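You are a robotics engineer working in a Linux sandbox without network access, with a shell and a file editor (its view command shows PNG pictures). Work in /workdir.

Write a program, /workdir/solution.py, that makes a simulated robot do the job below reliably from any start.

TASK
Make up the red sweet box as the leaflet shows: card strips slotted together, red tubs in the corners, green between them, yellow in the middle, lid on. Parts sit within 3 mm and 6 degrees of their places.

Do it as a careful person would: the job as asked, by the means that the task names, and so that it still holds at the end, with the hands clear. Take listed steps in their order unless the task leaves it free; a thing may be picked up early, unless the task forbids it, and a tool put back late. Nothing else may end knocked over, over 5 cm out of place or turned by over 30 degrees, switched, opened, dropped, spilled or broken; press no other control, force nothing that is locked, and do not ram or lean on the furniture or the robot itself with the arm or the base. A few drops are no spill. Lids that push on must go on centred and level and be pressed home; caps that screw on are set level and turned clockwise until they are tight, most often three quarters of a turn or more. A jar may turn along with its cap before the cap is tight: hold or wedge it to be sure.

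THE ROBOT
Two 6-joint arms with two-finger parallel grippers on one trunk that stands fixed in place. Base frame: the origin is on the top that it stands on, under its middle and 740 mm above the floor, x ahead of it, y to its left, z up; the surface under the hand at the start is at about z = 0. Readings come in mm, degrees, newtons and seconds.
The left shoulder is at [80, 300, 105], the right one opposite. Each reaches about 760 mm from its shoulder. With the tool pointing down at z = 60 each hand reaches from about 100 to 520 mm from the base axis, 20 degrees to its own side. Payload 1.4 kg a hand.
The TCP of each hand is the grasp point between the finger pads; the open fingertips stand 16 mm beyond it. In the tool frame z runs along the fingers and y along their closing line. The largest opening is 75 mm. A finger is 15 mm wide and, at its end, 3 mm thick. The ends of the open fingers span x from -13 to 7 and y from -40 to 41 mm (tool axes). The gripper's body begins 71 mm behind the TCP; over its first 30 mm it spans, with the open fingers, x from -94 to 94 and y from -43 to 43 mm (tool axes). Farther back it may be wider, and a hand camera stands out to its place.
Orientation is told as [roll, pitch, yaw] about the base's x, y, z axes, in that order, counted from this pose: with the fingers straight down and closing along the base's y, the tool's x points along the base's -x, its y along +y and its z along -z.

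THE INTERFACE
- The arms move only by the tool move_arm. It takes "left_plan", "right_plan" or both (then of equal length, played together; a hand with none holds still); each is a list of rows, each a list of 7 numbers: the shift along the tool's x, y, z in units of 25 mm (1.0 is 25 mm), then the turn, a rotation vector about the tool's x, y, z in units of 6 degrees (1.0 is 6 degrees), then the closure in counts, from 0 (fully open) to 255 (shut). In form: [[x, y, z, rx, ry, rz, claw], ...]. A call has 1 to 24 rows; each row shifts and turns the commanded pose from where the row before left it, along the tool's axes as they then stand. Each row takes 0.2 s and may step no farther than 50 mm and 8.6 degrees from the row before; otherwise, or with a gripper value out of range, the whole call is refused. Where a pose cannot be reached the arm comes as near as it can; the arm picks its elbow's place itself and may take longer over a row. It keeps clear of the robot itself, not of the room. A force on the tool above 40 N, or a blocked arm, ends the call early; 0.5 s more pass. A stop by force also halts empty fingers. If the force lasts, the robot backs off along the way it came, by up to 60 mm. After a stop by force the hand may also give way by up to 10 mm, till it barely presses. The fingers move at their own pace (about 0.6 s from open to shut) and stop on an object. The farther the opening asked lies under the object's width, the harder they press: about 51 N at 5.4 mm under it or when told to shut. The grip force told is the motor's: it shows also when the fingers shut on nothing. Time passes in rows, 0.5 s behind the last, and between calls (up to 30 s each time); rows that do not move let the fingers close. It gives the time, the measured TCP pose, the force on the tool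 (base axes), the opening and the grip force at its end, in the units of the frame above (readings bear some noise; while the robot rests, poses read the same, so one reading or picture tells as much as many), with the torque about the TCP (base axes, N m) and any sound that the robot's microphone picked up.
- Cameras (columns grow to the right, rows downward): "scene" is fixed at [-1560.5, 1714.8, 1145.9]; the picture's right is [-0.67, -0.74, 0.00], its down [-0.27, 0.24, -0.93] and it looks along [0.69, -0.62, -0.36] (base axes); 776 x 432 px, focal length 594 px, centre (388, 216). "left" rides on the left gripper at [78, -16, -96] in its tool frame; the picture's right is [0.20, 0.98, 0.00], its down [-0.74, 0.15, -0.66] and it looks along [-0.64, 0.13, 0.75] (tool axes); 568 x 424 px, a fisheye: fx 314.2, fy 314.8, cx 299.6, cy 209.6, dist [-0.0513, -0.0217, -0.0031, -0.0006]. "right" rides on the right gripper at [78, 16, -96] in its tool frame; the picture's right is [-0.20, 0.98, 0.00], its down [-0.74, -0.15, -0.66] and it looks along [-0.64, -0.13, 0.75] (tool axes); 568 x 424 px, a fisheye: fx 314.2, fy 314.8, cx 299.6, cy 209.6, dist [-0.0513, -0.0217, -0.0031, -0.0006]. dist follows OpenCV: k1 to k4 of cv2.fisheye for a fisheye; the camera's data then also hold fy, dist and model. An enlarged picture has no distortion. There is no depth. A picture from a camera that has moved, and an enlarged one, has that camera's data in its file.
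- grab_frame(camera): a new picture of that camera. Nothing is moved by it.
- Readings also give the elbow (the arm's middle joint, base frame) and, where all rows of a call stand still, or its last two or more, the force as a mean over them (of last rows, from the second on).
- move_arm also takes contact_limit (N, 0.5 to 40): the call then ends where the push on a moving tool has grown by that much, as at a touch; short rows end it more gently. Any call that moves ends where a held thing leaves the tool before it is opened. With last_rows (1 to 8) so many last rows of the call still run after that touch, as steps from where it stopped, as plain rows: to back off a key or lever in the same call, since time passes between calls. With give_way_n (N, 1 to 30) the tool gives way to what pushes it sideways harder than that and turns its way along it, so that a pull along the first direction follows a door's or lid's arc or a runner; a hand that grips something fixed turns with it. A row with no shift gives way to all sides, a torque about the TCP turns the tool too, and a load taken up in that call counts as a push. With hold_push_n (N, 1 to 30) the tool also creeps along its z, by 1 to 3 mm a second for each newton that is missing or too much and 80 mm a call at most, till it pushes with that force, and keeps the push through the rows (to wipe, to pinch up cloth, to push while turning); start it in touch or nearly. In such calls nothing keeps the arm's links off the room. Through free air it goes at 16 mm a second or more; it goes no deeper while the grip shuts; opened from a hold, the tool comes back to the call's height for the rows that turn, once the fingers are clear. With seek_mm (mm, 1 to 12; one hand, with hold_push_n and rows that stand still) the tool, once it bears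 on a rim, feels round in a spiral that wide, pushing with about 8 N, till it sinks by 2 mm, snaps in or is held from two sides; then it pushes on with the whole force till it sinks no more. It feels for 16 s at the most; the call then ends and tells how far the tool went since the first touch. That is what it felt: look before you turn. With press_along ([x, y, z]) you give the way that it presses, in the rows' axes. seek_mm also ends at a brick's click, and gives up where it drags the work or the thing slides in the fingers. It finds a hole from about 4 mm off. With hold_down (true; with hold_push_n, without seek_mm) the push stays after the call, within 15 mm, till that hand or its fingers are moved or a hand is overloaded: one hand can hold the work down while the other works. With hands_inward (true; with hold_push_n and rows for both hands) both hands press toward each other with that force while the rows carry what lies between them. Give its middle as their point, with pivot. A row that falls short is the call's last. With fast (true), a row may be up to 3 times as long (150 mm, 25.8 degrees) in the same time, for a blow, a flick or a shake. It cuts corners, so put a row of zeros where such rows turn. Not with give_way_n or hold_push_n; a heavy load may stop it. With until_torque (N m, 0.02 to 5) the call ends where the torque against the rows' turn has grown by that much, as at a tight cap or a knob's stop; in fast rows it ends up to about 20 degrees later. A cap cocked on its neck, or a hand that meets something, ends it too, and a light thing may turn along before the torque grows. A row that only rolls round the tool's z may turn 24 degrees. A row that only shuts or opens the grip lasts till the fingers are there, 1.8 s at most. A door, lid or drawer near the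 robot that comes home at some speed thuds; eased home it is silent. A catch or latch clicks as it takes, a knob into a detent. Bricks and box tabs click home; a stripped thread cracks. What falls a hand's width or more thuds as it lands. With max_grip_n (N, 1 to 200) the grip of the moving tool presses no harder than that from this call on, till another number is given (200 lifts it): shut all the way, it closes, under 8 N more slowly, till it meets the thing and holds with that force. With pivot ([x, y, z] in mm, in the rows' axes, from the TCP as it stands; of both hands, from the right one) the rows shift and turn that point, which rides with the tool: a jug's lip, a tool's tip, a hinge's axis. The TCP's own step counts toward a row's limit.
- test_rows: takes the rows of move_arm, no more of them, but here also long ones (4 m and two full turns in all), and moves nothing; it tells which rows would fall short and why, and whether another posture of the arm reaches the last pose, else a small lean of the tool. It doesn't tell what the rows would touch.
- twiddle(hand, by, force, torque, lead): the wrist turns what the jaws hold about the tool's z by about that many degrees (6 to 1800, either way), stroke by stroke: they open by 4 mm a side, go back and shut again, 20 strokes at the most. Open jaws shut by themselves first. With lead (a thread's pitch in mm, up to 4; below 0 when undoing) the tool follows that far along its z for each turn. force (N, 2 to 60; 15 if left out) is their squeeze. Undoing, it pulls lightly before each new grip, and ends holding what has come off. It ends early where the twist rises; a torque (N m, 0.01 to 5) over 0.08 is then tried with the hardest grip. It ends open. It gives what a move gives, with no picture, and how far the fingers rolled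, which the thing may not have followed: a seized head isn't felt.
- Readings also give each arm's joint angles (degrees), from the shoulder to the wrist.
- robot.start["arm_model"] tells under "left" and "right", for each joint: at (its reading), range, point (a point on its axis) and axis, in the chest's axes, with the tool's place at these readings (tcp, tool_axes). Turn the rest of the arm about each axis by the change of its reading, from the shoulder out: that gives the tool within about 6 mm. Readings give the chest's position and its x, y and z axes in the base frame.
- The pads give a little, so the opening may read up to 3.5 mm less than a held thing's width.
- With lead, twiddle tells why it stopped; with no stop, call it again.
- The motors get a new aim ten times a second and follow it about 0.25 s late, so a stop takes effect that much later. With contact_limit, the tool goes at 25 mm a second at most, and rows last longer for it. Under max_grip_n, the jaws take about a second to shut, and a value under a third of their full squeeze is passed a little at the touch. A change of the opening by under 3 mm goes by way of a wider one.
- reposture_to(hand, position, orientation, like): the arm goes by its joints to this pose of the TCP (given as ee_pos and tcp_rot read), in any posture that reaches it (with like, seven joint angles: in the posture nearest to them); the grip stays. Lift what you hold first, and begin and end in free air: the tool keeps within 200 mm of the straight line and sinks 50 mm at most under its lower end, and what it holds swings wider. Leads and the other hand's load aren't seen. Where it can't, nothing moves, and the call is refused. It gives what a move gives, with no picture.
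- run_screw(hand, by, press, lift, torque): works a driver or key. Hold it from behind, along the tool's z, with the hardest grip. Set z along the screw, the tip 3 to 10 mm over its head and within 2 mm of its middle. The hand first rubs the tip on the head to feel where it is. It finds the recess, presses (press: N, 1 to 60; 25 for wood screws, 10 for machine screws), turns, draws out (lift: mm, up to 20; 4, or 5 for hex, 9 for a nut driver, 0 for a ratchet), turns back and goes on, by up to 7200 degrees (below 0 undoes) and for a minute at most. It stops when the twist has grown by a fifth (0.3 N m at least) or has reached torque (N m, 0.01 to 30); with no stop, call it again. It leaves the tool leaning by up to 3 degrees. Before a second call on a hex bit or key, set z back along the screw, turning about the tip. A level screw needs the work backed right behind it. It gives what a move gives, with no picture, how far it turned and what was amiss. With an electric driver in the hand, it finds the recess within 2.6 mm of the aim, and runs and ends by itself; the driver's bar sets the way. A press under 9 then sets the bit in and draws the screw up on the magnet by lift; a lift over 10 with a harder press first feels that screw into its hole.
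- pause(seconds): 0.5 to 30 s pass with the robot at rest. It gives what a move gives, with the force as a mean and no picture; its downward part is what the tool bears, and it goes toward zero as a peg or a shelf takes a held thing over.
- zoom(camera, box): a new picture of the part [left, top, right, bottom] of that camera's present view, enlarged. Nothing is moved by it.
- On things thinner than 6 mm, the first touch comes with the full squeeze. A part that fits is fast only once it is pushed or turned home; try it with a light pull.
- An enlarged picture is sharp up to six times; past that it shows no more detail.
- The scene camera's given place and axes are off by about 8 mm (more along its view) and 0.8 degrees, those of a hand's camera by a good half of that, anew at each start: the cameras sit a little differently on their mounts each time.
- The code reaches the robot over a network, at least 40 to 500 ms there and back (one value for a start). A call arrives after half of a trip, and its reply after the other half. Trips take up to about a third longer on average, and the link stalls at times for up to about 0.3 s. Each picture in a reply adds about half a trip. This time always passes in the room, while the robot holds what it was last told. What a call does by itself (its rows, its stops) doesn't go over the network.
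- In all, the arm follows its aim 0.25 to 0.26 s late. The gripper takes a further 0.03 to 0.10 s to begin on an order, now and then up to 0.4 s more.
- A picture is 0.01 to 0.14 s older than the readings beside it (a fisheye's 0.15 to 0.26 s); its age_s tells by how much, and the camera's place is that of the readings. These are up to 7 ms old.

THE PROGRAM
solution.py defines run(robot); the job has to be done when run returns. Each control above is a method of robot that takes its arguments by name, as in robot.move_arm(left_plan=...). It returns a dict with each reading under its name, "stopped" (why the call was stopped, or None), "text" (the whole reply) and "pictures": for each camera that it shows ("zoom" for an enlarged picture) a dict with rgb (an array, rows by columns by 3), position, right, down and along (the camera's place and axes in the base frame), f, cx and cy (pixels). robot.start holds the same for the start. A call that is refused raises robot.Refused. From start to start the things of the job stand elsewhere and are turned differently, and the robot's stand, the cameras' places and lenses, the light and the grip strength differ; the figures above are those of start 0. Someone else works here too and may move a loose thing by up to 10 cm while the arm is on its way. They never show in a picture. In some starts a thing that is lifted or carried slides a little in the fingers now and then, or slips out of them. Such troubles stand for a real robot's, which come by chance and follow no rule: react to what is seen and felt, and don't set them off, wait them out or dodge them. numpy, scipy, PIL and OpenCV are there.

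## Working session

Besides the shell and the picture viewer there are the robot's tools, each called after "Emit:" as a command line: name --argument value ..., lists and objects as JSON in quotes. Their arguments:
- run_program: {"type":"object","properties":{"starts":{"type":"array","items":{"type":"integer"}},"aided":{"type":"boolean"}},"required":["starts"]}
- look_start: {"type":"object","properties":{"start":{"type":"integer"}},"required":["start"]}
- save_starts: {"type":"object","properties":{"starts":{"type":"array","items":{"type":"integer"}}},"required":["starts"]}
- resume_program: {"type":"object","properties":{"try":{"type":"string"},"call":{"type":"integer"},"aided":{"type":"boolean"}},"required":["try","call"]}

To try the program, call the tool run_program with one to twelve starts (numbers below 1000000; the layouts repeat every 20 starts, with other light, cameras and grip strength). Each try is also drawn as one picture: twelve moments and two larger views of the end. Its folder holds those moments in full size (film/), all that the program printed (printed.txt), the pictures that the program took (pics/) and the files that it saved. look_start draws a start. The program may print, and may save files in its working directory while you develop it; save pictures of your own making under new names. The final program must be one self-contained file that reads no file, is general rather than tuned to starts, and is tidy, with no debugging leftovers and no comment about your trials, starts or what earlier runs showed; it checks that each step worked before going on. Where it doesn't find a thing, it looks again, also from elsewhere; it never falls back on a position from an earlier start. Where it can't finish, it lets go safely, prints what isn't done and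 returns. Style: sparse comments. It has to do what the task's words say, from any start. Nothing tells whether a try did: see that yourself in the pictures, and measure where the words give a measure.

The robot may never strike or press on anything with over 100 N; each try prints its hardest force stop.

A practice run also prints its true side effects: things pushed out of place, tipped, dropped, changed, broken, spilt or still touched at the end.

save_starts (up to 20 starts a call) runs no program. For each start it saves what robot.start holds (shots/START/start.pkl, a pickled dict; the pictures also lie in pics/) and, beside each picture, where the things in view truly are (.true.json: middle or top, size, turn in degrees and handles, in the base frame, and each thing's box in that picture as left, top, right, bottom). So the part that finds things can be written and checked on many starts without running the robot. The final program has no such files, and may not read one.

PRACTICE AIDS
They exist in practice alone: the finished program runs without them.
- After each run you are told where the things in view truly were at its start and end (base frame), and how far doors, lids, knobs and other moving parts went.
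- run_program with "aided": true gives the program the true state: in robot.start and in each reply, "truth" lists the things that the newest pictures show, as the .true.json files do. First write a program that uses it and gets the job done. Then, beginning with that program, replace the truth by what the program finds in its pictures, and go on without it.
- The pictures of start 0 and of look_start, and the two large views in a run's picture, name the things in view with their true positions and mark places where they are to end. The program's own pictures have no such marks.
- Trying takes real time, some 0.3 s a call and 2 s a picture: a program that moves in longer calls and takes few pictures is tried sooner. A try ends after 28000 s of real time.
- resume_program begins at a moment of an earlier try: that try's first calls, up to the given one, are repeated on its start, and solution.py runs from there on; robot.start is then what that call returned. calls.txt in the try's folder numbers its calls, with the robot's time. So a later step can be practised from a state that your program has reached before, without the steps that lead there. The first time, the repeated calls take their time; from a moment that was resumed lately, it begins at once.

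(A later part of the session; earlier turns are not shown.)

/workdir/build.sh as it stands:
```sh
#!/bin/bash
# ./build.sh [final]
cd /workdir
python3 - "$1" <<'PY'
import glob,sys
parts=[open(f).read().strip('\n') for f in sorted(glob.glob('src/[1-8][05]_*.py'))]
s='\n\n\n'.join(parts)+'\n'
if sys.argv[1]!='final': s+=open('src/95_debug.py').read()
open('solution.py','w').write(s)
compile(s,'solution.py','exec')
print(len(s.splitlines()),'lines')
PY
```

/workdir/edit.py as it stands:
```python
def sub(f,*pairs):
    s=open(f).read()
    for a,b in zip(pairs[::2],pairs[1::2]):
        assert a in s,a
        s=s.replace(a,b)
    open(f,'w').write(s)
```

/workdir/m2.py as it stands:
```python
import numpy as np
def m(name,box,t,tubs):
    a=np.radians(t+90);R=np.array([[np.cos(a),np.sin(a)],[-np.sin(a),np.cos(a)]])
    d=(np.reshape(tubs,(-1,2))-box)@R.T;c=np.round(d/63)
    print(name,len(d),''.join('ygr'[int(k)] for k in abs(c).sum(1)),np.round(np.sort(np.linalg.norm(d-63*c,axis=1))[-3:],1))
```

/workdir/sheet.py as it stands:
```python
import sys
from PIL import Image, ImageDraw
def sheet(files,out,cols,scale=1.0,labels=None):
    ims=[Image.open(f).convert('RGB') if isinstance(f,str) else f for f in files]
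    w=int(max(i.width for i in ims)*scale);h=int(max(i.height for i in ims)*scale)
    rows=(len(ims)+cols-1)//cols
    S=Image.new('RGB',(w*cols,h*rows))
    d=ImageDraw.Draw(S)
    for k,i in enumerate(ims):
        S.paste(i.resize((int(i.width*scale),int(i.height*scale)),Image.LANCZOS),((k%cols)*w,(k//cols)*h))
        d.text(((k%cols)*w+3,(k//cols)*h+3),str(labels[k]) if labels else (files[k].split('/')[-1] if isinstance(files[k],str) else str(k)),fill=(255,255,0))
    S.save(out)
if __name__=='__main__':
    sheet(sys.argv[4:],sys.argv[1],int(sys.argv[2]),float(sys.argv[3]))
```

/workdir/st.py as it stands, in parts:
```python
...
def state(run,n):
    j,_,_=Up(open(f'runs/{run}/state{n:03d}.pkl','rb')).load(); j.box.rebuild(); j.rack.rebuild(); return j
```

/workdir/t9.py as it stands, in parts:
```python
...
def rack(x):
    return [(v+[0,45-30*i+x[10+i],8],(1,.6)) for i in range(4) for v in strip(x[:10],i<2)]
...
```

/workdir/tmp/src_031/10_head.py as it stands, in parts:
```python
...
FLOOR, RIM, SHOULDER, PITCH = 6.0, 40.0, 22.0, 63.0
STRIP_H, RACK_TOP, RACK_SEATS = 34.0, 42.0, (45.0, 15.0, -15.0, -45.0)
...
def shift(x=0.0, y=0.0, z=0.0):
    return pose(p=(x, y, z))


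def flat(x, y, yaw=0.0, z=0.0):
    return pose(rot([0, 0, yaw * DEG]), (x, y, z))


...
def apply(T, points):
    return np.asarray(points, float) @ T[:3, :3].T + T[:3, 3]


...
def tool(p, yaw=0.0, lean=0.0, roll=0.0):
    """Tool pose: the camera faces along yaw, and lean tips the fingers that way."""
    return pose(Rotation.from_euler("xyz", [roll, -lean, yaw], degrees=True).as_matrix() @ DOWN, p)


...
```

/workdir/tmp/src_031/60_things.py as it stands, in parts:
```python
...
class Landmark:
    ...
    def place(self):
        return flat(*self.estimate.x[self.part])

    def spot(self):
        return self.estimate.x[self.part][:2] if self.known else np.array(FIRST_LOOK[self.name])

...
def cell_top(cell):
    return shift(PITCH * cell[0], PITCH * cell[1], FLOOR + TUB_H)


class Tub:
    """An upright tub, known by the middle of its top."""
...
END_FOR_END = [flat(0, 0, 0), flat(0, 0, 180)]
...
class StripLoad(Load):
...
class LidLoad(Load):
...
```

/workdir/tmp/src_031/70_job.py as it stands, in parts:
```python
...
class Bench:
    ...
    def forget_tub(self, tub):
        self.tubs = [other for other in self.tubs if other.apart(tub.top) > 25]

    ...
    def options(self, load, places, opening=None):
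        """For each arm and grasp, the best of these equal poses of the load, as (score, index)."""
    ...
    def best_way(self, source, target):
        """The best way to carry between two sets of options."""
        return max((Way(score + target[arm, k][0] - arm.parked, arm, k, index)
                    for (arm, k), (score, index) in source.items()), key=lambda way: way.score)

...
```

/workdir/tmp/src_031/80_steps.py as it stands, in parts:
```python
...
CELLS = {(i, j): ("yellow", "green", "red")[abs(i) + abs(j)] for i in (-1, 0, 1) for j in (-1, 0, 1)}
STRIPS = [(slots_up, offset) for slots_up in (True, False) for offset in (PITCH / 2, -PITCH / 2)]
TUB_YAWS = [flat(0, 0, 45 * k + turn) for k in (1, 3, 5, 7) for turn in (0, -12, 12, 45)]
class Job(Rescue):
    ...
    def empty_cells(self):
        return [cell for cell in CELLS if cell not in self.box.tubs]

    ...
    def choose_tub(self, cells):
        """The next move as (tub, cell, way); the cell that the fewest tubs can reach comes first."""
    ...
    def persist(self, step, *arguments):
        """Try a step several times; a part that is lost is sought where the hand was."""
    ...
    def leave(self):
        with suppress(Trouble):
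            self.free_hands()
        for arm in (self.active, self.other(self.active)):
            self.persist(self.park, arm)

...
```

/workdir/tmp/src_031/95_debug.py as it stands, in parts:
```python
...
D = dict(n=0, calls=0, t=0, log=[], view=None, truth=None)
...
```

```bash
cd /workdir && cat src/10_head.py | sed -n 1,30p; cat src/50_arm.py src/60_things.py; cat st.py
```

```text
"""Make up the sweet box: strips, tubs and lid, guided by the hand cameras."""
from collections import Counter, namedtuple
from contextlib import suppress
from itertools import chain

import cv2
import numpy as np
from scipy.linalg import block_diag
from scipy.ndimage import gaussian_filter, map_coordinates
from scipy.spatial import ConvexHull, distance
from scipy.spatial.transform import Rotation

# Part sizes in mm.
FLOOR, RIM, SHOULDER, PITCH = 6.0, 40.0, 22.0, 63.0
STRIP_H, RACK_TOP, RACK_SEATS = 34.0, 42.0, (45.0, 15.0, -15.0, -45.0)
TUB_H, TUB_R, TUB_RING, CAP_H, TRAY_H = 54.0, 27.0, 21.13, 14.1, 13.0
LID_H, LID_LINE, KNOB_TOP = 44.0, 83.6, 72.0
# Finger cross-sections in the tool frame: z, near x, far x, inner y, outer y.
FINGER = ((16, 7.5, -4.8, 0, 2.8), (-11, 7.6, -27.6, 0.72, 7.6), (-54, 8, -66, 3.5, 25.4))
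# Where the search for each thing begins; nothing is handled before it has been seen.
FIRST_LOOK = {"tubs": (250, 250), "box": (300, -50), "rack": (300, -270), "lid": (330, -500)}
DOWN = np.diag([-1.0, 1.0, -1.0])
DEG = np.pi / 180


class Trouble(Exception):
    """A step cannot be done."""


# ---------------------------------------------------------------- geometry
class Filter:
    """Kalman filter for the arms' errors and the places of box, rack and lid."""

    def __init__(self):
        self.x, self.P = np.zeros(0), np.zeros((0, 0))

    def add(self, sigmas):
        part = np.arange(len(sigmas)) + len(self.x)
        self.x, self.P = np.r_[self.x, np.zeros(len(part))], block_diag(self.P, spread(*sigmas))
        return part

    def loosen(self, part, sigmas, keep=1.0):
        """Let a part drift by sigmas, remembering the share keep of it."""
        self.x[part] *= keep
        self.P[part] *= keep
        self.P[:, part] *= keep
        self.P[part, part] += np.square(sigmas)

    @staticmethod
    def linear(predict, x):
        T = predict(x)
        return T, np.stack([gap(T, predict(x + step)) / 0.01 for step in 0.01 * np.eye(len(x))], 1)

    def expect(self, predict):
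        T, H = self.linear(predict, self.x)
        return T, H @ self.P @ H.T

    def correct(self, predict, fit, roughness, limit=np.inf):
        """Take in a fit, unless its surprise is over the limit."""
        noise = np.linalg.inv(fit.info + 1e-3 * np.eye(6)) + spread(0.2, 0.2, 0.25, 0.08, 0.08, 0.06) * roughness ** 2
        x = self.x
        for _ in range(2):
            T, H = self.linear(predict, x)
            miss = gap(T, fit.T) + H @ (x - self.x)
            weight = np.linalg.inv(H @ self.P @ H.T + noise)
            gain = self.P @ H.T @ weight
            x = self.x + gain @ miss
        if miss @ weight @ miss > limit:
            return False
        P = self.P - gain @ H @ self.P
        self.x, self.P = x, (P + P.T) / 2
        return True


# ---------------------------------------------------------------- arms

# Degrees by which friction makes each joint trail its aim.
TRAIL = np.array([0.27, 0.62, 0.42, 0.42, 0.55, 0.38])
# Part of the tool's error that holds only near the present posture.
SLACK = np.array([0.7, 0.7, 0.5, 0.17, 0.17, 0.2])
FINGERTIPS = block([0], (-25, 25), [16])


class Arm:
    """An arm that moves to true poses, as far as the filter knows its errors."""

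    def __init__(self, robot, hand, estimate):
        self.robot, self.hand, self.estimate = robot, hand, estimate
        self.side = 1 if hand == "left" else -1
        self.chain = Chain(robot.start, hand)
        self.base = self.chain.points[0]
        self.offsets, self.slopes = estimate.add([2.5] * 6), estimate.add([0.015] * 6)
        self.footing, self.tip = estimate.add([3, 1, 1]), estimate.add([2, 2, 2, 0.4, 0.4, 0.4])
        self.slack = estimate.add(SLACK)
        self.note(robot.start)
        self.aim, self.q_seen, self.claw, self.gains = self.read, self.q, 0.0, None
        self.mount = inv(camera_pose(robot.start["pictures"][hand])) @ self.read
        self.load, self.parked = None, False

    def note(self, reply):
        roll, pitch, yaw = reply[self.hand + "_tcp_rot"]
        self.read = tool(reply[self.hand + "_ee_pos"], yaw, -pitch, roll)
        self.q = self.chain.inverse(self.read)
        self.opening = reply[self.hand + "_opening"]

    def fading(self, q):
        return np.exp(-np.linalg.norm(q - self.q_seen) / 40)

    def pose_at(self, q, x):
        bent = q - self.chain.at
        bent[3] = bent[1:4].sum()
        rise, about_x, about_y = x[self.footing]
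        footing = shift(*self.base) @ nudge([0, 0, rise, about_x, about_y, 0]) @ shift(*-self.base)
        return (footing @ self.chain.forward(q + x[self.offsets] + x[self.slopes] * bent)
                @ nudge(x[self.tip] + self.fading(q) * x[self.slack]))

    def where(self):
        return self.pose_at(self.q, self.estimate.x)

    def world(self):
        """The base frame as the camera sees it."""
        return self.mount @ inv(self.where())

    def joints(self, T, rounds=3):
        q = self.chain.inverse(T)
        for _ in range(rounds):
            q = np.clip(q, self.chain.range[:, 0] - 10, self.chain.range[:, 1] + 10)
            q = self.chain.inverse(T @ inv(self.pose_at(q, self.estimate.x)) @ self.chain.forward(q))
        return q

    def eased(self, T):
        """Joints for T, with the fingers tipped outward as far as the limits need."""
        across = unit(np.cross(T[:3, 3] - self.base, [0, 0, 1]))
        for lean in np.r_[0:8, 8:60:2]:
            q = self.joints(pose(rot(across * lean * DEG) @ T[:3, :3], T[:3, 3]))
            q[5] = np.clip(q[5], *self.chain.range[5] + (1.5, -1.5))
            if self.chain.room(q) > 1:
                return q
        raise Trouble(f"the {self.hand} arm does not reach {T[:3, 3].round()}")

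    def send(self, rows, **options):
        try:
            reply = self.robot.move_arm(**{self.hand + "_plan": [[*map(float, row), self.claw] for row in rows]},
                                        **options)
        except self.robot.Refused as refusal:
            raise Trouble(f"the {self.hand} arm refused a move: {refusal}") from refusal
        self.note(reply)
        done = not reply["stopped"] and not any("reach" in key for key in reply)
        if not done:
            self.aim = self.read
        if self.load and (self.opening < self.load.widths[0] or "left the tool" in str(reply["stopped"])):
            load, self.load = self.load, None
            raise Trouble(f"the {load.name} has slipped from the fingers")
        return done

    def play(self, path, free=True):
        """Follow joint angles, one row each, with the aim led ahead of the friction."""
        path, rows, self.parked = [self.q, *path], [], False
        for k in range(1, len(path)):
            way = path[k] - path[max(k - 4, 0)]
            lead = TRAIL * np.sign(way) * np.clip(np.abs(way) / 0.05 - 1, 0, 1)
            step = gap(self.aim, self.chain.forward(path[k] + lead))
            n = int(max(np.linalg.norm(step[:3]) / 45, np.linalg.norm(step[3:]) / 8)) + 1
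            for part in range(n):
                row = gap(self.aim, self.chain.forward(path[k] + lead)) / (n - part)
                self.aim = self.aim @ nudge(row)
                rows.append(row / [25, 25, 25, 6, 6, 6])
        rows.append(np.zeros(6))
        if not all(self.send(rows[k:k + 24]) for k in range(0, len(rows), 24)):
            return False
        if free:
            miss = np.clip(path[-1] - self.q, -0.6, 0.6)
            self.aim = self.chain.forward(self.chain.inverse(self.aim) - 0.35 * miss)
        return True

    def straight(self, A, B, step):
        turn = gap(A, B)[3:]
        n = int(max(np.linalg.norm(B[:3, 3] - A[:3, 3]) / step, np.linalg.norm(turn) / 5)) + 1
        return [self.eased(pose(A[:3, :3] @ rot(turn * DEG * s), A[:3, 3] + s * (B[:3, 3] - A[:3, 3])))
                for s in np.arange(1, n + 1) / n]

    def line(self, T, step=8.0, free=True):
        return self.play(self.straight(self.where(), T, step), free)

    def relax(self):
        self.play([self.q], free=False)

    def rise(self, height, step=8.0):
        return self.line(shift(z=height) @ self.where(), step)

    def travel(self, T, height, overhang):
        """Up to the height, across by the joints but drawn back by any overhang, and down to T."""
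        def leg(A, B, step):
            return self.straight(A, B, step) if np.linalg.norm(B - A) > 2 else []

        start = self.where()
        up, over = (shift(z=max(height - P[2, 3], 0)) @ P for P in (start, T))
        back, before = (shift(x=-overhang(self, P)) @ P for P in (up, over))
        path = leg(start, up, 12) + leg(up, back, 15)
        first, last = self.eased(back), self.eased(before)
        n = int(max(np.linalg.norm(before[:3, 3] - back[:3, 3]) / 28, np.abs(last - first).max() / 5)) + 2
        for s in np.arange(1, n + 1) / n:
            s -= 0.5 * np.sin(2 * np.pi * s) / (2 * np.pi)
            P = self.pose_at(first + s * (last - first), self.estimate.x)
            P[2, 3] = up[2, 3] + s * (over[2, 3] - up[2, 3])
            path.append(self.eased(shift(x=-overhang(self, P)) @ P))
        path += leg(before, over, 15) + leg(over, T, 10)
        if not self.play(path):
            raise Trouble(f"the {self.hand} arm was stopped on its way")
        self.note(self.robot.pause(seconds=0.5))

    def off(self, T, points):
        """How far these points of the tool are from their places at T; height counts half."""
        return np.linalg.norm((apply(self.where(), points) - apply(T, points)) * [1, 1, 0.5], axis=1).max()

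    def settle(self, T, points=FINGERTIPS, within=1.0, tries=6):
        for _ in range(tries):
            if self.off(T, points) < within:
                return True
            self.line(T)
        return self.off(T, points) < 2 * within

    def grip(self, opening, force=200):
        self.claw = float(np.clip(255 * (1 - opening / 75), 0, 255))
        self.send(np.zeros((3, 6)), max_grip_n=force)

    def view(self, box=None):
        """A new picture, with the mask of what the hand and its load leave in sight."""
        if box is None:
            picture = self.robot.grab_frame(camera=self.hand)["pictures"][self.hand]
        else:
            picture = self.robot.zoom(camera=self.hand, box=list(box))["pictures"]["zoom"]
        view = View(picture, self.gains if box is not None else None)
        self.gains = view.gains
        view.hand = view.clear_of([apply(self.mount, hull) for hull in gripper_hulls(self.opening)])
        return view


def camera_pose(picture):
    u, _, v = np.linalg.svd(np.array([picture["right"], picture["down"], picture["along"]]).T)
    return pose(u @ v, picture["position"])
# ---------------------------------------------------------------- things

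class Landmark:
    """A thing on the table whose place the filter keeps; guides are (colour, height, pattern)."""
    known = False

    def __init__(self, estimate):
        self.estimate, self.part = estimate, estimate.add([1, 1, 1])

    def place(self):
        return flat(*self.estimate.x[self.part])

    def spot(self):
        return self.estimate.x[self.part][:2] if self.known else np.array(FIRST_LOOK[self.name])

    def disturb(self, way, angle):
        self.estimate.loosen(self.part, [way, way, angle])

    def layers(self, view, T, clear):
        return [(self.model, clear)]


class Box(Landmark):
    name, symmetry, marks, roughness = "box", 90, 130, 1.0
    bulk = block((-106, 106), (-106, 106), (0, FLOOR + TUB_H))

    def __init__(self, estimate):
        super().__init__(estimate)
        self.strips, self.tubs, self.cover = [], {}, None
        self.rebuild()

    def rebuild(self):
        self.model = Solid(box_pieces() + [piece for strip in self.strips for piece in strip_pieces(*strip)])
        self.guides = [("yellow", 38, box_pattern)]
        if len(self.tubs) >= 5:
            self.guides.append(("green", FLOOR + TUB_H, cross_pattern))

    def layers(self, view, T, clear):
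        """The gold edges that the tubs leave in sight, and the rings of the measured tubs."""
        if self.cover is not None:
            clear = clear & view.clear_of([apply(T @ self.cover, hull) for hull in LidLoad.hulls])
        between = clear & view.clear_of([tub_hull(T @ shift(*tub.top)) for tub in self.tubs.values()])
        return [(self.model, between)] + [(ring_model(tub.colour, tub.top, 28), clear)
                                          for tub in self.tubs.values() if tub.measured]


class Rack(Landmark):
    name, symmetry, marks, roughness = "rack", 180, 90, 2.2

    def __init__(self, estimate):
        super().__init__(estimate)
        self.strips = dict.fromkeys(RACK_SEATS, False)
        self.rebuild()

    def rebuild(self):
        self.model = Solid(rack_pieces(self.strips))
        self.guides = [("yellow", 36, rack_pattern(list(self.strips) or RACK_SEATS))]


def cell_top(cell):
    return shift(PITCH * cell[0], PITCH * cell[1], FLOOR + TUB_H)


class Tub:
    """An upright tub, known by the middle of its top."""
    measured = False

    def __init__(self, colour, top):
        self.colour, self.top = colour, top

    def apart(self, point):
        return np.linalg.norm(self.top[:2] - point[:2])


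IN_HAND = (200, 0, 400, 200)
END_FOR_END = [flat(0, 0, 0), flat(0, 0, 180)]


class Load:
    """A thing to carry; T is its pose in the tool frame.

    It goes to its seat by legs: the height to align at, the miss that will do, the heights to stop at.
    """
    T, origin, presses, tips_above, sink = None, None, (), 0, 0

    def gripped(self, arm):
        pass

    def refit(self, arm, view):
        """Measure the pose in the fingers again; it may have slid or swung between the pads."""
        slides = [nudge([x, 0, z, 0, swing, 0]) for x in (-6, 0, 6) for z in (0, 6) for swing in (-16, -8, 0, 8, 16)]
        fit = self.match(view, arm.mount @ self.T)
        if not fit.good(0.85, self.marks):
            fit = max([fit] + [self.match(view, arm.mount @ slide @ self.T) for slide in slides], key=Fit.merit)
        if fit.good(0.6, self.marks):
            self.T = inv(arm.mount) @ fit.T


def squared(T):
    """A strip's pose in the tool frame once the pads have turned it parallel to themselves."""
    along, normal = unit(T[:3, 0] * [1, 0, 1]), np.array([0, np.sign(T[1, 1]), 0])
    return pose(np.c_[along, normal, np.cross(along, normal)], T[:3, 3] * [1, 0, 1])


class StripLoad(Load):
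    name, opening, force, widths, depth, lift = "strip", 24, 200, (1.1, 4.5), 16, 42
    clearance, release, marks = 78, 20, 40
    grasps = [tool((0, 0, 0), 0, lean) for lean in (0, 10, 20)]
    legs, presses = [(40, 2.5, (33, 24, 10, 0))], (7,)
    hulls = [block((-92, 92), (-2, 2), (0, -STRIP_H))]
    points = block((-92, 92), [0], [-STRIP_H])

    def __init__(self, slots_up):
        self.model = Solid(strip_pieces(slots_up), spacing=1.0)

    def match(self, view, T):
        return Fit(view, [(self.model, view.hand)], T, spread(2, 0.02, 2, 0.03, 2, 0.03), 6)

    def refit(self, arm, view):
        super().refit(arm, arm.view(IN_HAND))

    def gripped(self, arm):
        """Seen edge-on, its height is best known from the rack; the picture gives the rest."""
        view, self.T = arm.view(IN_HAND), squared(self.T)
        fit = Fit(view, [(self.model, view.hand)], arm.mount @ self.T, spread(1, 1, 0.02, 1, 0.02, 1), 8)
        if fit.good(0.5, self.marks):
            self.T = inv(arm.mount) @ fit.T


class StrayStrip(StripLoad):
    """A strip that may lean, or be hemmed in at its middle."""
    opening = 30
    grasps = [nudge([x, 0, 0, roll, 0, 0]) @ shift(0, -roll / 8, abs(roll) / 10) @ tool((0, 0, 0), yaw, lean)
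              for x in (0, -50, 50, -80, 80) for roll in (0, -25, 25, -50, 50)
              for yaw in (0, 180) for lean in (-10, 0, 10, 20)]


class FlatStrip(Load):
    """A strip that lies flat is taken by its edges, too lightly to buckle it."""
    name, opening, force, widths, depth, lift = "strip", 50, 3, (29, 37), 14, 60
    clearance, release, sink = 78, 56, 9
    grasps = [shift(x, 0, -STRIP_H / 2) @ nudge([0, 0, 0, side * 90, 0, 0]) @ shift(z=2.5) @ tool((0, 0, 0), yaw, lean)
              @ shift(z=-16) for x in (-62, -48, 48, 62) for side in (-1, 1) for yaw in (0, 180) for lean in (0, 15)]
    hulls = StripLoad.hulls
    points = hulls[0]


class TubLoad(Load):
    opening, force, widths, depth, lift = 68, 30, (46, 57), 18, 66
    clearance, release, marks, tips_above = 88, 64, 30, RIM
    grasps = [tool((0, 0, -2), 0, lean) for lean in (-10, 0, 10, 20, 30)]
    legs = [(40, 7.0, (26, 12, 4)), (2, 1.5, ())]
    hulls = [tub_hull(np.eye(4))]
    points = block([0], [0], (0, -TUB_H))

    def __init__(self, colour):
        self.colour, self.name = colour, colour + " tub"

    def match(self, view, T):
        layers = [(RINGS[self.colour], view.lens), (CapEdge(self.colour), view.lens)]
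        return max((Fit(view, layers, T, spread(4, 1, 4, 2, 6, 0.1), reach) for reach in (3, 10)), key=Fit.merit)


class FallenTub(TubLoad):
    """A tub in any pose, taken across its side or end to end."""
    opening, release, depth, lift, points = 72, 74, 30, 60, TubLoad.hulls[0]
    grasps = [tool((0, 0, -depth), yaw, lean, roll) @ shift(z=-short) for yaw in range(0, 360, 12) for short in (0, 8)
              for depth, roll, leans in ((9, 0, range(-180, 180, 12)), (27, 0, range(-180, 180, 12)), (27, 90, [0]))
              for lean in leans]


class LidLoad(Load):
    name, opening, force, widths, depth, lift = "lid", 50, 40, (20, 30), 14, 58
    clearance, release, marks = 80, 50, 40
    grasps = [tool((0, 0, KNOB_TOP + 2), yaw, lean) for yaw in (0, 30, 60) for lean in (10, 20, 30)]
    legs, presses = [(50, 5.0, (36, 27)), (24, 2.0, (18, 13, 8, 2))], (6, 18)
    hulls = lid_hulls()
    points = block((-100, 100), (-100, 100), [0])

    def match(self, view, T):
        return Fit(view, [(LID, view.hand)], T, spread(3, 3, 3, 3, 3, 3), 12)
from dev import *
import sys,types
class R: Refused=KeyError
class Up(pickle.Unpickler):
    def persistent_load(s,k): return R() if k=='robot' else None
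    def find_class(s,m,n):
        return globals()[n] if n in globals() and not m.startswith(('numpy','scipy')) else super().find_class(m,n)
def state(run,n):
    j,_,_=Up(open(f'runs/{run}/state{n:03d}.pkl','rb')).load(); j.box.rebuild(); j.rack.rebuild(); return j
```

```bash
cd /workdir && ls shots/0 shots/0/pics; python3 - <<'E'
import json,glob
f=glob.glob('shots/0/**/*scene*.true.json',recursive=True)[0]
j=json.load(open(f)); print(type(j), str(j)[:500])
E
cat dev.py | head -20; ls runs/029_start23/state*
```

```text
shots/0:
pics
start.pkl

shots/0/pics:
000_left.json
000_left.png
000_right.json
000_right.png
000_scene.json
000_scene.png
import glob,pickle,time
from PIL import Image
from sheet import sheet
for _f in sorted(glob.glob('/workdir/src/[1-8][05]_*.py')): exec(compile(open(_f).read(),_f,'exec'))
np.set_printoptions(precision=2,suppress=True,linewidth=170)
def campose(p):
    u,_,v=np.linalg.svd(np.array([p['right'],p['down'],p['along']]).T); return pose(u@v,p['position'])
def rpose(r,h):
    a=r[h+'_tcp_rot']; return tool(r[h+'_ee_pos'],a[2],-a[1],a[0])
def show(view,fits,scale=1.0,raw=None):
    im=cv2.resize(np.clip(view.rgb,0,255).astype(np.uint8),None,fx=scale,fy=scale,interpolation=cv2.INTER_CUBIC)
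    for f in fits:
        if f is None or not hasattr(f,'points'): continue
        for u,h in zip(view.project(apply(f.T,f.points)),f.hit):
            cv2.circle(im,tuple(int(round(x)) for x in (u+.5)*scale-.5),1,(0,255,255) if h else (255,0,255),-1)
    return Image.fromarray(im)
_logs={}
def entry(run,n):
    if run not in _logs: _logs.clear(); _logs[run]={e['n']:e for e in pickle.load(open(f'/workdir/runs/{run}/log.pkl','rb'))}
    e=_logs[run][n]; v=View(e['pic'],e['gains'])
runs/029_start23/state000.pkl
runs/029_start23/state002.pkl
runs/029_start23/state004.pkl
runs/029_start23/state019.pkl
runs/029_start23/state038.pkl
runs/029_start23/state052.pkl
runs/029_start23/state058.pkl
runs/029_start23/state061.pkl
runs/029_start23/state098.pkl
runs/029_start23/state125.pkl
runs/029_start23/state157.pkl
runs/029_start23/state193.pkl
runs/029_start23/state248.pkl
runs/029_start23/state283.pkl
runs/029_start23/state419.pkl
runs/029_start23/state467.pkl
runs/029_start23/state496.pkl
runs/029_start23/state537.pkl
runs/029_start23/state564.pkl
runs/029_start23/state606.pkl
runs/029_start23/state642.pkl
runs/029_start23/state652.pkl
runs/029_start23/state693.pkl
runs/029_start23/state695.pklTraceback (most recent call last):
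  File "<stdin>", line 2, in <module>
IndexError: list index out of range
```

```bash
cd /workdir && cat > t60.py <<'E'
from st import *
from multiprocessing import Pool
def trial(a):
    x,y,seed=a; r=np.random.default_rng(seed)
    j=state('029_start23',61); e=j.estimate
    e.x[j.box.part]=x,y,r.uniform(-6,6)
    e.x[j.rack.part]=x+r.uniform(-20,35),y-r.uniform(195,230),r.uniform(-10,10)
    tray=flat(x+r.uniform(-25,45),y+r.uniform(260,285),r.uniform(-5,5))
    col={(-1,1):'green',(-1,0):'red',(-1,-1):'red',(0,1):'yellow',(0,0):'green',(0,-1):'red',(1,1):'green',(1,0):'green',(1,-1):'red'}
    j.tubs=[Tub(c,apply(tray,(84*i,84*k,62))) for (i,k),c in col.items()]
    j.lid=flat(x+r.uniform(10,60),y-r.uniform(405,460),r.uniform(-20,20))
    for arm in j.arms: arm.parked=False
    out=[]
    for up,off in STRIPS:
        load=StripLoad(up); seat=max((s for s,k in j.rack.strips.items() if k==up),key=abs); del j.rack.strips[seat]
        seats=[flat(0,0,0 if up else 90)@shift(y=off,z=RIM)@t for t in END_FOR_END]
        w=j.best_way(j.options(load,[j.rack.place()@shift(y=seat,z=RACK_TOP)@t for t in END_FOR_END]),j.options(load,[j.box.place()@T for T in seats]))
        out.append('%s%.0f'%(w.arm.hand[0],w.score))
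    n=0;worst=99;fail=''
    for colours in (("green","yellow"),("green","yellow","red")):
        while n<20:
            cells=[c for c in j.empty_cells() if CELLS[c] in colours]
            if not cells: break
            m=j.choose_tub(cells) or j.choose_tub(j.empty_cells())
            if not m: fail=f'FAIL {cells} {[(t.colour,t.top[:2].round()) for t in j.tubs]}'; break
            tub,cell,w=m; n+=1; worst=min(worst,w.score); j.forget_tub(tub)
            if CELLS[cell]==tub.colour: j.box.tubs[cell]=Tub(tub.colour,cell_top(cell)[:3,3])
            else: j.tubs.append(Tub(tub.colour,(j.box.place()@cell_top(cell))[:3,3]))
    turns=[flat(0,0,90*k) for k in range(4)]; load=LidLoad()
    w=j.best_way(j.options(load,[j.lid@T for T in turns]),j.options(load,[j.box.place()@shift(z=SHOULDER)@T for T in turns]))
    return f'{x} {y} strips {" ".join(out)} moves {n} worst {worst:.0f} lid {w.arm.hand[0]}{w.score:.0f} {fail}'
if __name__=='__main__':
    jobs=[(x,y,1000*x+y+s) for x in (200,230,300,380,415) for y in (-175,-130,-50,40,90) for s in (0,)]
    with Pool(4) as p:
        for l in p.imap(trial,jobs): print(l,flush=True)
E
nproc; OMP_NUM_THREADS=1 timeout 550 python3 t60.py
```

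```text
2
200 -175 strips r37 r38 r38 r38 moves 9 worst 29 lid r38 
200 -130 strips r33 l-inf r34 l-inf moves 9 worst 22 lid r38 
200 -50 strips r37 r37 l-inf r34 moves 8 worst 36 lid r38 FAIL [(0, 1)] [('green', array([150., 309.]))]
200 40 strips r37 r37 r38 r38 moves 9 worst 33 lid r38 
200 90 strips r37 r37 r38 r37 moves 7 worst 34 lid r37 FAIL [(1, -1), (1, 1)] [('red', array([110., 370.])), ('red', array([113., 286.]))]
230 -175 strips r38 r38 r38 r37 moves 9 worst 32 lid r38 
230 -130 strips r38 r38 r38 r38 moves 9 worst 33 lid r38 
230 -50 strips r37 r38 r38 r38 moves 9 worst 36 lid r38 
230 40 strips r37 r37 r38 r38 moves 8 worst 34 lid r38 FAIL [(1, -1)] [('red', array([148., 315.]))]
230 90 strips l37 r37 r38 r37 moves 8 worst 34 lid r38 FAIL [(1, -1)] [('red', array([132., 283.]))]
300 -175 strips r38 r38 r38 r38 moves 9 worst 27 lid r38 
300 -130 strips r38 r38 r38 r38 moves 9 worst 28 lid r38 
300 -50 strips r38 r38 r38 r38 moves 9 worst 36 lid r38 
300 40 strips r37 r37 r38 r37 moves 9 worst 34 lid r38 
300 90 strips l37 r37 r38 r37 moves 9 worst 34 lid r37 
380 -175 strips r38 r38 r38 r38 moves 10 worst 27 lid r37 
380 -130 strips r38 r38 r38 r38 moves 10 worst 27 lid r38 
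380 -50 strips r38 r38 r38 r38 moves 9 worst 26 lid r38 
380 40 strips r36 r37 r37 r36 moves 9 worst 34 lid r37 
380 90 strips l36 r36 r37 l-inf moves 9 worst 34 lid r28 
415 -175 strips r38 r38 r37 r37 moves 10 worst 26 lid r37 
415 -130 strips r38 r38 r38 r38 moves 11 worst 25 lid r37 
415 -50 strips r37 r38 r38 r37 moves 9 worst 28 lid r37 
415 40 strips r33 r37 r37 r34 moves 9 worst 27 lid r35 
415 90 strips l-inf r36 r37 l-inf moves 9 worst 34 lid r27 
```

```bash
cd /workdir && python3 - <<'E'
import glob,re,numpy as np
seen={}
for f in sorted(glob.glob('runs/0[12]*/trace.txt')):
    s=int(f.split('start')[1].split('/')[0])%20
    t=open(f).read()
    b=re.findall(r'sight r box \S+\s+\[(.*?)\]',t); r=re.findall(r'sight r rack \S+\s+\[(.*?)\]',t); l=re.findall(r'\] lid \S+\s+\[(.*?)\]',t)
    tb=[(int(x),int(y)) for ln in re.findall(r'\] tubs (.*)',t)[:12] for x,y in re.findall(r'\[(-?\d+),(-?\d+),\d+\]',ln)]
    if len(b)>3 and len(r)>1 and l and tb:
        p=lambda s:np.array(s.split(),float).round()
        tb=np.array(tb)
        seen[s]=(p(b[3]),p(r[1]),p(l[0]),tb.min(0),tb.max(0))
for s in sorted(seen):
    b,r,l,lo,hi=seen[s]; print(s,b,'rack',r-[b[0],b[1],0],'lid',(l-b)[:2],'tubs',lo,hi,'mid',(lo+hi)/2-b[:2])
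E
```

```text
0 [329. -37.   1.] rack [  70. -205.  -12.] lid [  16. -415.] tubs [273 121] [476 316] mid [ 45.5 255.5]
2 [ 239. -112.   -2.] rack [  28. -198.   -8.] lid [ 111. -460.] tubs [171  79] [348 257] mid [ 20.5 280. ]
3 [383. -89.   2.] rack [   1. -230.   -1.] lid [  37. -452.] tubs [282  86] [462 296] mid [-11. 280.]
4 [354.   2.  -4.] rack [  21. -198.    0.] lid [  31. -410.] tubs [296 199] [472 377] mid [ 30. 286.]
5 [266. -98.   1.] rack [ -12. -206.   -7.] lid [  23. -407.] tubs [172  85] [356 270] mid [ -2.  275.5]
6 [301. -48.   3.] rack [ -12. -209.    6.] lid [ 129. -471.] tubs [222 148] [396 321] mid [  8.  282.5]
7 [350.  75.   2.] rack [ -16. -219.   -8.] lid [   8. -452.] tubs [241 250] [417 426] mid [-21. 263.]
8 [382. -76.   3.] rack [ -20. -227.   12.] lid [  95. -492.] tubs [261  97] [450 277] mid [-26.5 263. ]
9 [320. -87.   7.] rack [   4. -197.    0.] lid [ 121. -435.] tubs [211  90] [387 264] mid [-21. 264.]
11 [319. -42.   2.] rack [  27. -209.    3.] lid [  70. -441.] tubs [277 146] [459 321] mid [ 49.  275.5]
12 [291. -57.  -7.] rack [ -17. -214.    5.] lid [ 110. -456.] tubs [223 132] [406 325] mid [ 23.5 285.5]
13 [ 254. -151.    3.] rack [  31. -194.   -1.] lid [  49. -435.] tubs [183  44] [355 216] mid [ 15. 281.]
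14 [ 222. -141.   -0.] rack [  26. -210.   13.] lid [ 106. -472.] tubs [181  27] [364 216] mid [ 50.5 262.5]
15 [376.   6.  11.] rack [ -22. -209.    2.] lid [  25. -404.] tubs [283 195] [458 368] mid [ -5.5 275.5]
16 [325. -46.  -8.] rack [  -6. -211.   -0.] lid [ -39. -425.] tubs [232 145] [409 334] mid [ -4.5 285.5]
```

```bash
cd /workdir && cat > t61.py <<'E'
from st import *
import itertools
j=state('029_start23',61); e=j.estimate
for arm in j.arms: arm.parked=False
def strips(x,y,yaw,dx,dy,ry):
    e.x[j.box.part]=x,y,yaw; e.x[j.rack.part]=x+dx,y-dy,ry
    left={45:True,15:True,-15:False,-45:False}; out=[]
    for up,off in STRIPS:
        load=StripLoad; seat=max((s for s,k in left.items() if k==up),key=abs); del left[seat]
        seats=[flat(0,0,0 if up else 90)@shift(y=off,z=RIM)@t for t in END_FOR_END]
        w=j.best_way(j.options(load,[j.rack.place()@shift(y=seat,z=RACK_TOP)@t for t in END_FOR_END]),j.options(load,[j.box.place()@T for T in seats]))
        out.append('%s%d'%(w.arm.hand[0],w.grasp) if w.score>-np.inf else '--')
    return ''.join(out)
for leans in ((0,10,20),(0,10,20,30),(-10,0,10,20,30,40)):
    StripLoad.grasps=[tool((0,0,0),0,l) for l in leans]; print(leans)
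    for y in (100,80,60,30,0,-50,-100,-130,-160,-180):
        print('%4d'%y,' '.join(strips(x,y,0,-10 if x<300 else 20,215,0) for x in (205,220,240,340,360,380,400,420)))
E
OMP_NUM_THREADS=1 timeout 550 python3 t61.py
```

```text
(0, 10, 20)
 100 l0r0r0r1 l0r0r0r1 l0r0r1r1 l2r1r1r2 l2r1r2r2 l2r2r2-- l2r2r2-- --r2r2--
  80 r0r0r0r0 r0r0r0r0 l0r0r0r1 r2r1r1r2 l2r1r1r2 --r1r1r2 --r2r2-- --r2r2--
  60 r0r0r0r0 r0r0r0r0 r0r0r0r0 r2r0r1r1 r2r1r1r2 r2r1r1r2 --r1r1r2 --r2r2--
  30 r0r0r0r0 r0r0r0r0 r0r0r0r0 r1r0r0r1 r1r0r0r1 r2r1r1r2 r2r1r1r2 r2r1r1r2
   0 r0r0r0r0 r0r0r0r0 r0r0r0r0 r0r0r0r0 r1r0r0r1 r1r0r0r1 r1r1r0r1 r2r1r1r2
 -50 r0r0--r0 r0r0r0r0 r0r0r0r0 r0r0r0r0 r0r0r0r0 r0r0r0r0 r1r0r0r1 r1r0r0r1
-100 r0--r0-- r0r0r0r0 r0r0r0r0 r0r0r0r0 r0r0r0r0 r0r0r0r0 r0r0r0r0 r1r0r0r0
-130 ----r0r0 r0r0r0r0 r0r0r0r0 r0r0r0r0 r0r0r0r0 r0r0r0r0 r0r0r0r0 r0r0r0r0
-160 --r0r0r0 r0r0r0r0 r0r0r0r0 r0r0r0r0 r0r0r0r0 r0r0r0r0 r0r0r0r0 r0r0r0r0
-180 r0r0r0r0 r0r0r0r0 r0r0r0r0 r0r0r0r0 r0r0r0r0 r0r0r0r0 r0r0r0r0 r0r0r0r0
(0, 10, 20, 30)
 100 l0r0r0r1 l0r0r0r1 l0r0r1r1 l2r1r1r2 l2r1r2r2 l2r2r2r3 l2r2r2r3 l3r2r2--
  80 r0r0r0r0 r0r0r0r0 l0r0r0r1 r2r1r1r2 l2r1r1r2 r3r1r1r2 r3r2r2r3 l3r2r2r3
  60 r0r0r0r0 r0r0r0r0 r0r0r0r0 r2r0r1r1 r2r1r1r2 r2r1r1r2 r3r1r1r2 r3r2r2r3
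  30 r0r0r0r0 r0r0r0r0 r0r0r0r0 r1r0r0r1 r1r0r0r1 r2r1r1r2 r2r1r1r2 r2r1r1r2
   0 r0r0r0r0 r0r0r0r0 r0r0r0r0 r0r0r0r0 r1r0r0r1 r1r0r0r1 r1r1r0r1 r2r1r1r2
 -50 r0r0--r0 r0r0r0r0 r0r0r0r0 r0r0r0r0 r0r0r0r0 r0r0r0r0 r1r0r0r1 r1r0r0r1
-100 r0--r0-- r0r0r0r0 r0r0r0r0 r0r0r0r0 r0r0r0r0 r0r0r0r0 r0r0r0r0 r1r0r0r0
-130 ----r0r0 r0r0r0r0 r0r0r0r0 r0r0r0r0 r0r0r0r0 r0r0r0r0 r0r0r0r0 r0r0r0r0
-160 --r0r0r0 r0r0r0r0 r0r0r0r0 r0r0r0r0 r0r0r0r0 r0r0r0r0 r0r0r0r0 r0r0r0r0
-180 r0r0r0r0 r0r0r0r0 r0r0r0r0 r0r0r0r0 r0r0r0r0 r0r0r0r0 r0r0r0r0 r0r0r0r0
(-10, 0, 10, 20, 30, 40)
 100 l1r1r1r2 l1r1r1r2 l1r1r2r2 l3r2r2r3 l3r2r3r3 l3r3r3r4 l3r3r3r4 l4r3r3r5
  80 r1r1r1r1 r1r1r1r1 l1r1r1r2 r3r2r2r3 l3r2r2r3 r4r2r2r3 r4r3r3r4 l4r3r3r4
  60 r1r1r1r1 r1r1r1r1 r1r1r1r1 r3r1r2r2 r3r2r2r3 r3r2r2r3 r4r2r2r3 r4r3r3r4
  30 r1r1r1r1 r1r1r1r1 r1r1r1r1 r2r1r1r2 r2r1r1r2 r3r2r2r3 r3r2r2r3 r3r2r2r3
   0 r1r1r0r1 r1r1r0r1 r1r1r1r1 r1r1r1r1 r2r1r1r2 r2r1r1r2 r2r2r1r2 r3r2r2r3
 -50 r1r0r0r0 r1r0r0r0 r1r1r0r0 r1r1r1r1 r1r1r1r1 r1r1r1r1 r2r1r1r2 r2r1r1r2
-100 r0r0r0r0 r0r0r0r0 r1r0r1r0 r1r1r1r1 r1r1r1r1 r1r1r1r1 r1r1r1r1 r2r1r1r1
-130 r0r0r0r0 r0r0r1r0 r0r0r1r1 r1r1r1r1 r1r1r1r1 r1r1r1r1 r1r1r1r1 r1r1r1r1
-160 r0r0r1r0 r0r0r1r1 r0r1r1r1 r1r1r1r1 r1r1r1r1 r1r1r1r1 r1r1r1r1 r1r1r1r1
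-180 r0r0r1r1 r0r0r1r1 r0r1r1r1 r1r1r1r1 r1r1r1r1 r1r1r1r1 r1r1r1r1 r1r1r1r1
```

```bash
cd /workdir && cat > t62.py <<'E'
from st import *
j=state('029_start23',61); e=j.estimate
for arm in j.arms: arm.parked=False
print(j.left.base, j.left.chain.range.tolist())
for r in (85,90,96,100,108,120):
    row=[]
    for az in (-50,-25,0,25):
        p=j.left.base[:2]+r*flat(0,0,az)[:2,0]; j.tubs=[]
        o=j.options(TubLoad,[shift(*p,62)@t for t in TUB_YAWS],68)
        row.append(' '.join('%3.0f'%o[j.left,k][0] if o[j.left,k][0]>-99 else ' --' for k in range(5)))
    print(r,' | '.join(row))
E
OMP_NUM_THREADS=1 timeout 550 python3 t62.py; grep -h "TAKE.*tub" runs/0*start{2,5,22}/trace.txt | awk '{print}' | grep "left at \[ *1[678]" | cut -c1-120; grep -h "STOP.*reach\|STOP.*self\|STOP.*itself" runs/02*/trace.txt runs/030*/trace.txt | cut -c1-220 | head
```

```text
[ 60.1 300.   64.1] [[-148.0, 173.0], [-88.0, 118.0], [2.0, 175.0], [-88.0, 88.0], [2.0, 178.0], [-118.0, 118.0]]
85  --  --  --  --  -- |  --  --  --  --  -- |  --  --  --  --  -- |  --  --  --  --  --
90  --  --  --  --  -- |  --  --  --  --  -- |  --  --  --  --  -- |  --  --  --  --  --
96  15  16  14  13  -- |  14  14  13  13   9 |  15  17  15  14   7 |  13  15  15  14   8
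100  16  16  14  13  -- |  14  15  14  13   9 |  15  17  15  15   8 |  14  15  15  15   8
108  17  17  15  13   7 |  16  15  14  14   9 |  17  18  16  15   9 |  15  16  15  15   9
120  18  18  16  14   9 |  18  17  15  14   9 |  18  19  17  16  10 |  17  17  16  16  10
[256 p63 ] TAKE green tub left at [177.5 253.3  60.7] tool [33. -0.  0.]
[666 p160] TAKE green tub left at [176.1 254.7  60.8] tool [33. -0.  0.]
[682 p163] TAKE green tub left at [180.9 253.2  60. ] tool [33. -0.  0.]
[748 p176] TAKE red tub left at [ 170.3 -173.2   59.7] tool [-45.  20.   0.]
[772 p181] TAKE red tub left at [ 169.5 -174.1   60. ] tool [-45.  20.   0.]
[187 p41 ] STOP None [('right hand out of reach, approached as far as the arm can', 'row 18 (row 18: the arm would meet the other arm; short by 2.0 mm and 3.0 degrees)')]
[234 p47 ] STOP None [('right hand out of reach, approached as far as the arm can', 'row 19 (row 19: the arm would meet the other arm; short by 3.0 mm and 5.0 degrees)')]
[258 p49 ] STOP None [('right hand out of reach, approached as far as the arm can', 'row 2 (row 2: the arm would meet the other arm; short by 22.0 mm and 7.0 degrees)')]
[110 p29 ] STOP None [('right hand out of reach, approached as far as the arm can', 'row 5 (row 5: the arm would meet the other arm; short by 3.0 mm and 1.0 degrees)')]
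[114 p30 ] STOP None [('right hand out of reach, approached as far as the arm can', 'row 3 (row 3: the arm would meet the other arm; short by 8.0 mm and 1.0 degrees)')]
[118 p31 ] STOP None [('right hand out of reach, approached as far as the arm can', 'row 3 (row 3: the arm would meet the other arm; short by 6.0 mm and 1.0 degrees)')]
[122 p32 ] STOP None [('right hand out of reach, approached as far as the arm can', 'row 3 (row 3: the arm would meet the other arm; short by 8.0 mm and 1.0 degrees)')]
[706 p170] STOP None [('left hand out of reach, approached as far as the arm can', "row 6 (row 6: the arm would meet the robot's body; short by 6.0 mm and 2.0 degrees)")]
[707 p170] STOP None [('left hand out of reach, approached as far as the arm can', "row 1 (row 1: the arm would meet the robot's body; short by 8.0 mm and 2.0 degrees)")]
[708 p170] STOP None [('left hand out of reach, approached as far as the arm can', "row 1 (row 1: the arm would meet the robot's body; short by 7.0 mm and 2.0 degrees)")]
```

```bash
cd /workdir && sed -n 150,182p src/95_debug.py | cut -c1-220; cat edit.py
```

```text
def _(old, self, arm):
    D['drop'] = None; say('RELEASE', arm.load.name, 'tool', tool_angles(arm.where()), 'load in box', gap(self.box.place(), arm.where() @ arm.load.T)[:5]); old(self, arm)
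@wrapm(Looks, 'locate')
def _(old, self, sights, *a):
    T, s = old(self, sights, *a); say('LOCATE', len(sights), T[:3, 3], 'tilt %.0f cap %.0f' % (tilt(T), np.arctan2(T[1, 2], T[0, 2]) / DEG), 'score %.2f' % s); return T, s
@wrapm(Job, 'seek')
def _(old, self, kind):
    r = old(self, kind)
    say('FOUND', kind, r[0][:3, 3], 'tilt %.0f' % tilt(r[0]), 'truth', [(x['centre'], x['yaw'], x['tilt']) for x in D['truth'] or [] if ('card' if kind == 'strip' else ' tub') in x['name'] and 'tray' not in x['name'] and
@wrapm(Job, 'free_grasps')
def _(old, self, load, place, *a):
    r = old(self, load, place, *a); say('GRASPS', type(load).__name__, len(r), r and round(r[0][0], 1)); return r
@wrapm(Job, 'stand')
def _(old, self, arm, grasp):
    G = old(self, arm, grasp); say('STAND', *(['none'] if G is None else [G[:3, 3], tool_angles(G), 'tilt %.0f' % tilt(G @ inv(grasp))])); return G
@wrapm(Job, '__init__')
def _(old, self, robot):
    D['job'] = self; old(self, robot)
_run = run
def run(robot):
    register(); D['robot'] = Spy(robot)
    global RNG; RNG = np.random.default_rng([MODE.get('seed', 0), int(robot.start['pictures']['scene']['rgb'].sum()) % 1000])
    try:
        if robot.start['t'] > 1:
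            j, D['n'], D['calls'] = Up(open(open('/workdir/resume.txt').read().strip(), 'rb')).load()
            D['job'] = j; j.box.rebuild(); j.rack.rebuild(); Job.prepare = lambda s: None; ins = Job.insert_strip; Job.insert_strip = lambda s, *a: STRIPS.index(a) < len(s.box.strips) or ins(s, *a)
            j.work()
        elif MODE.get('script'): exec(open('/workdir/' + MODE['script']).read(), globals())
        else: _run(D['robot'])
    except Exception: say(traceback.format_exc()); say('END', traceback.format_exc().splitlines()[-1])
    j = D['job']
    for a in (j.left, j.right): say(a.hand, 'offsets', j.estimate.x[a.offsets], 'footing', j.estimate.x[a.footing], 'tip', j.estimate.x[a.tip])
    with open('log.pkl', 'wb') as f: pickle.dump(D['log'], f)
def sub(f,*pairs):
    s=open(f).read()
    for a,b in zip(pairs[::2],pairs[1::2]):
        assert a in s,a
        s=s.replace(a,b)
    open(f,'w').write(s)
```

```bash
cd /workdir && python3 - <<'E'
from edit import sub
sub('src/60_things.py',"grasps = [tool((0, 0, 0), 0, lean) for lean in (0, 10, 20)]\n    legs, presses = [(40, 2.5","grasps = [tool((0, 0, 0), 0, lean) for lean in (-10, 0, 10, 20, 30)]\n    legs, presses = [(40, 2.5")
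E
cat > x_leans.py <<'E'
j = Job(D['robot'])
for arm in j.arms: j.persist(j.find_fingers, arm)
j.persist(j.calibrate, j.left); j.persist(j.calibrate, j.right); j.persist(j.read_rack)
far = np.linalg.norm(j.box.spot() - j.right.base[:2]) > 330
for s in STRIPS:
    StripLoad.grasps = [tool((0, 0, 0), 0, 30 if far else -10)]
    j.persist(j.insert_strip, *s)
j.leave()
E
echo '{"script":"x_leans.py"}' > mode.json; ./build.sh
```

```text
2222 lines
```

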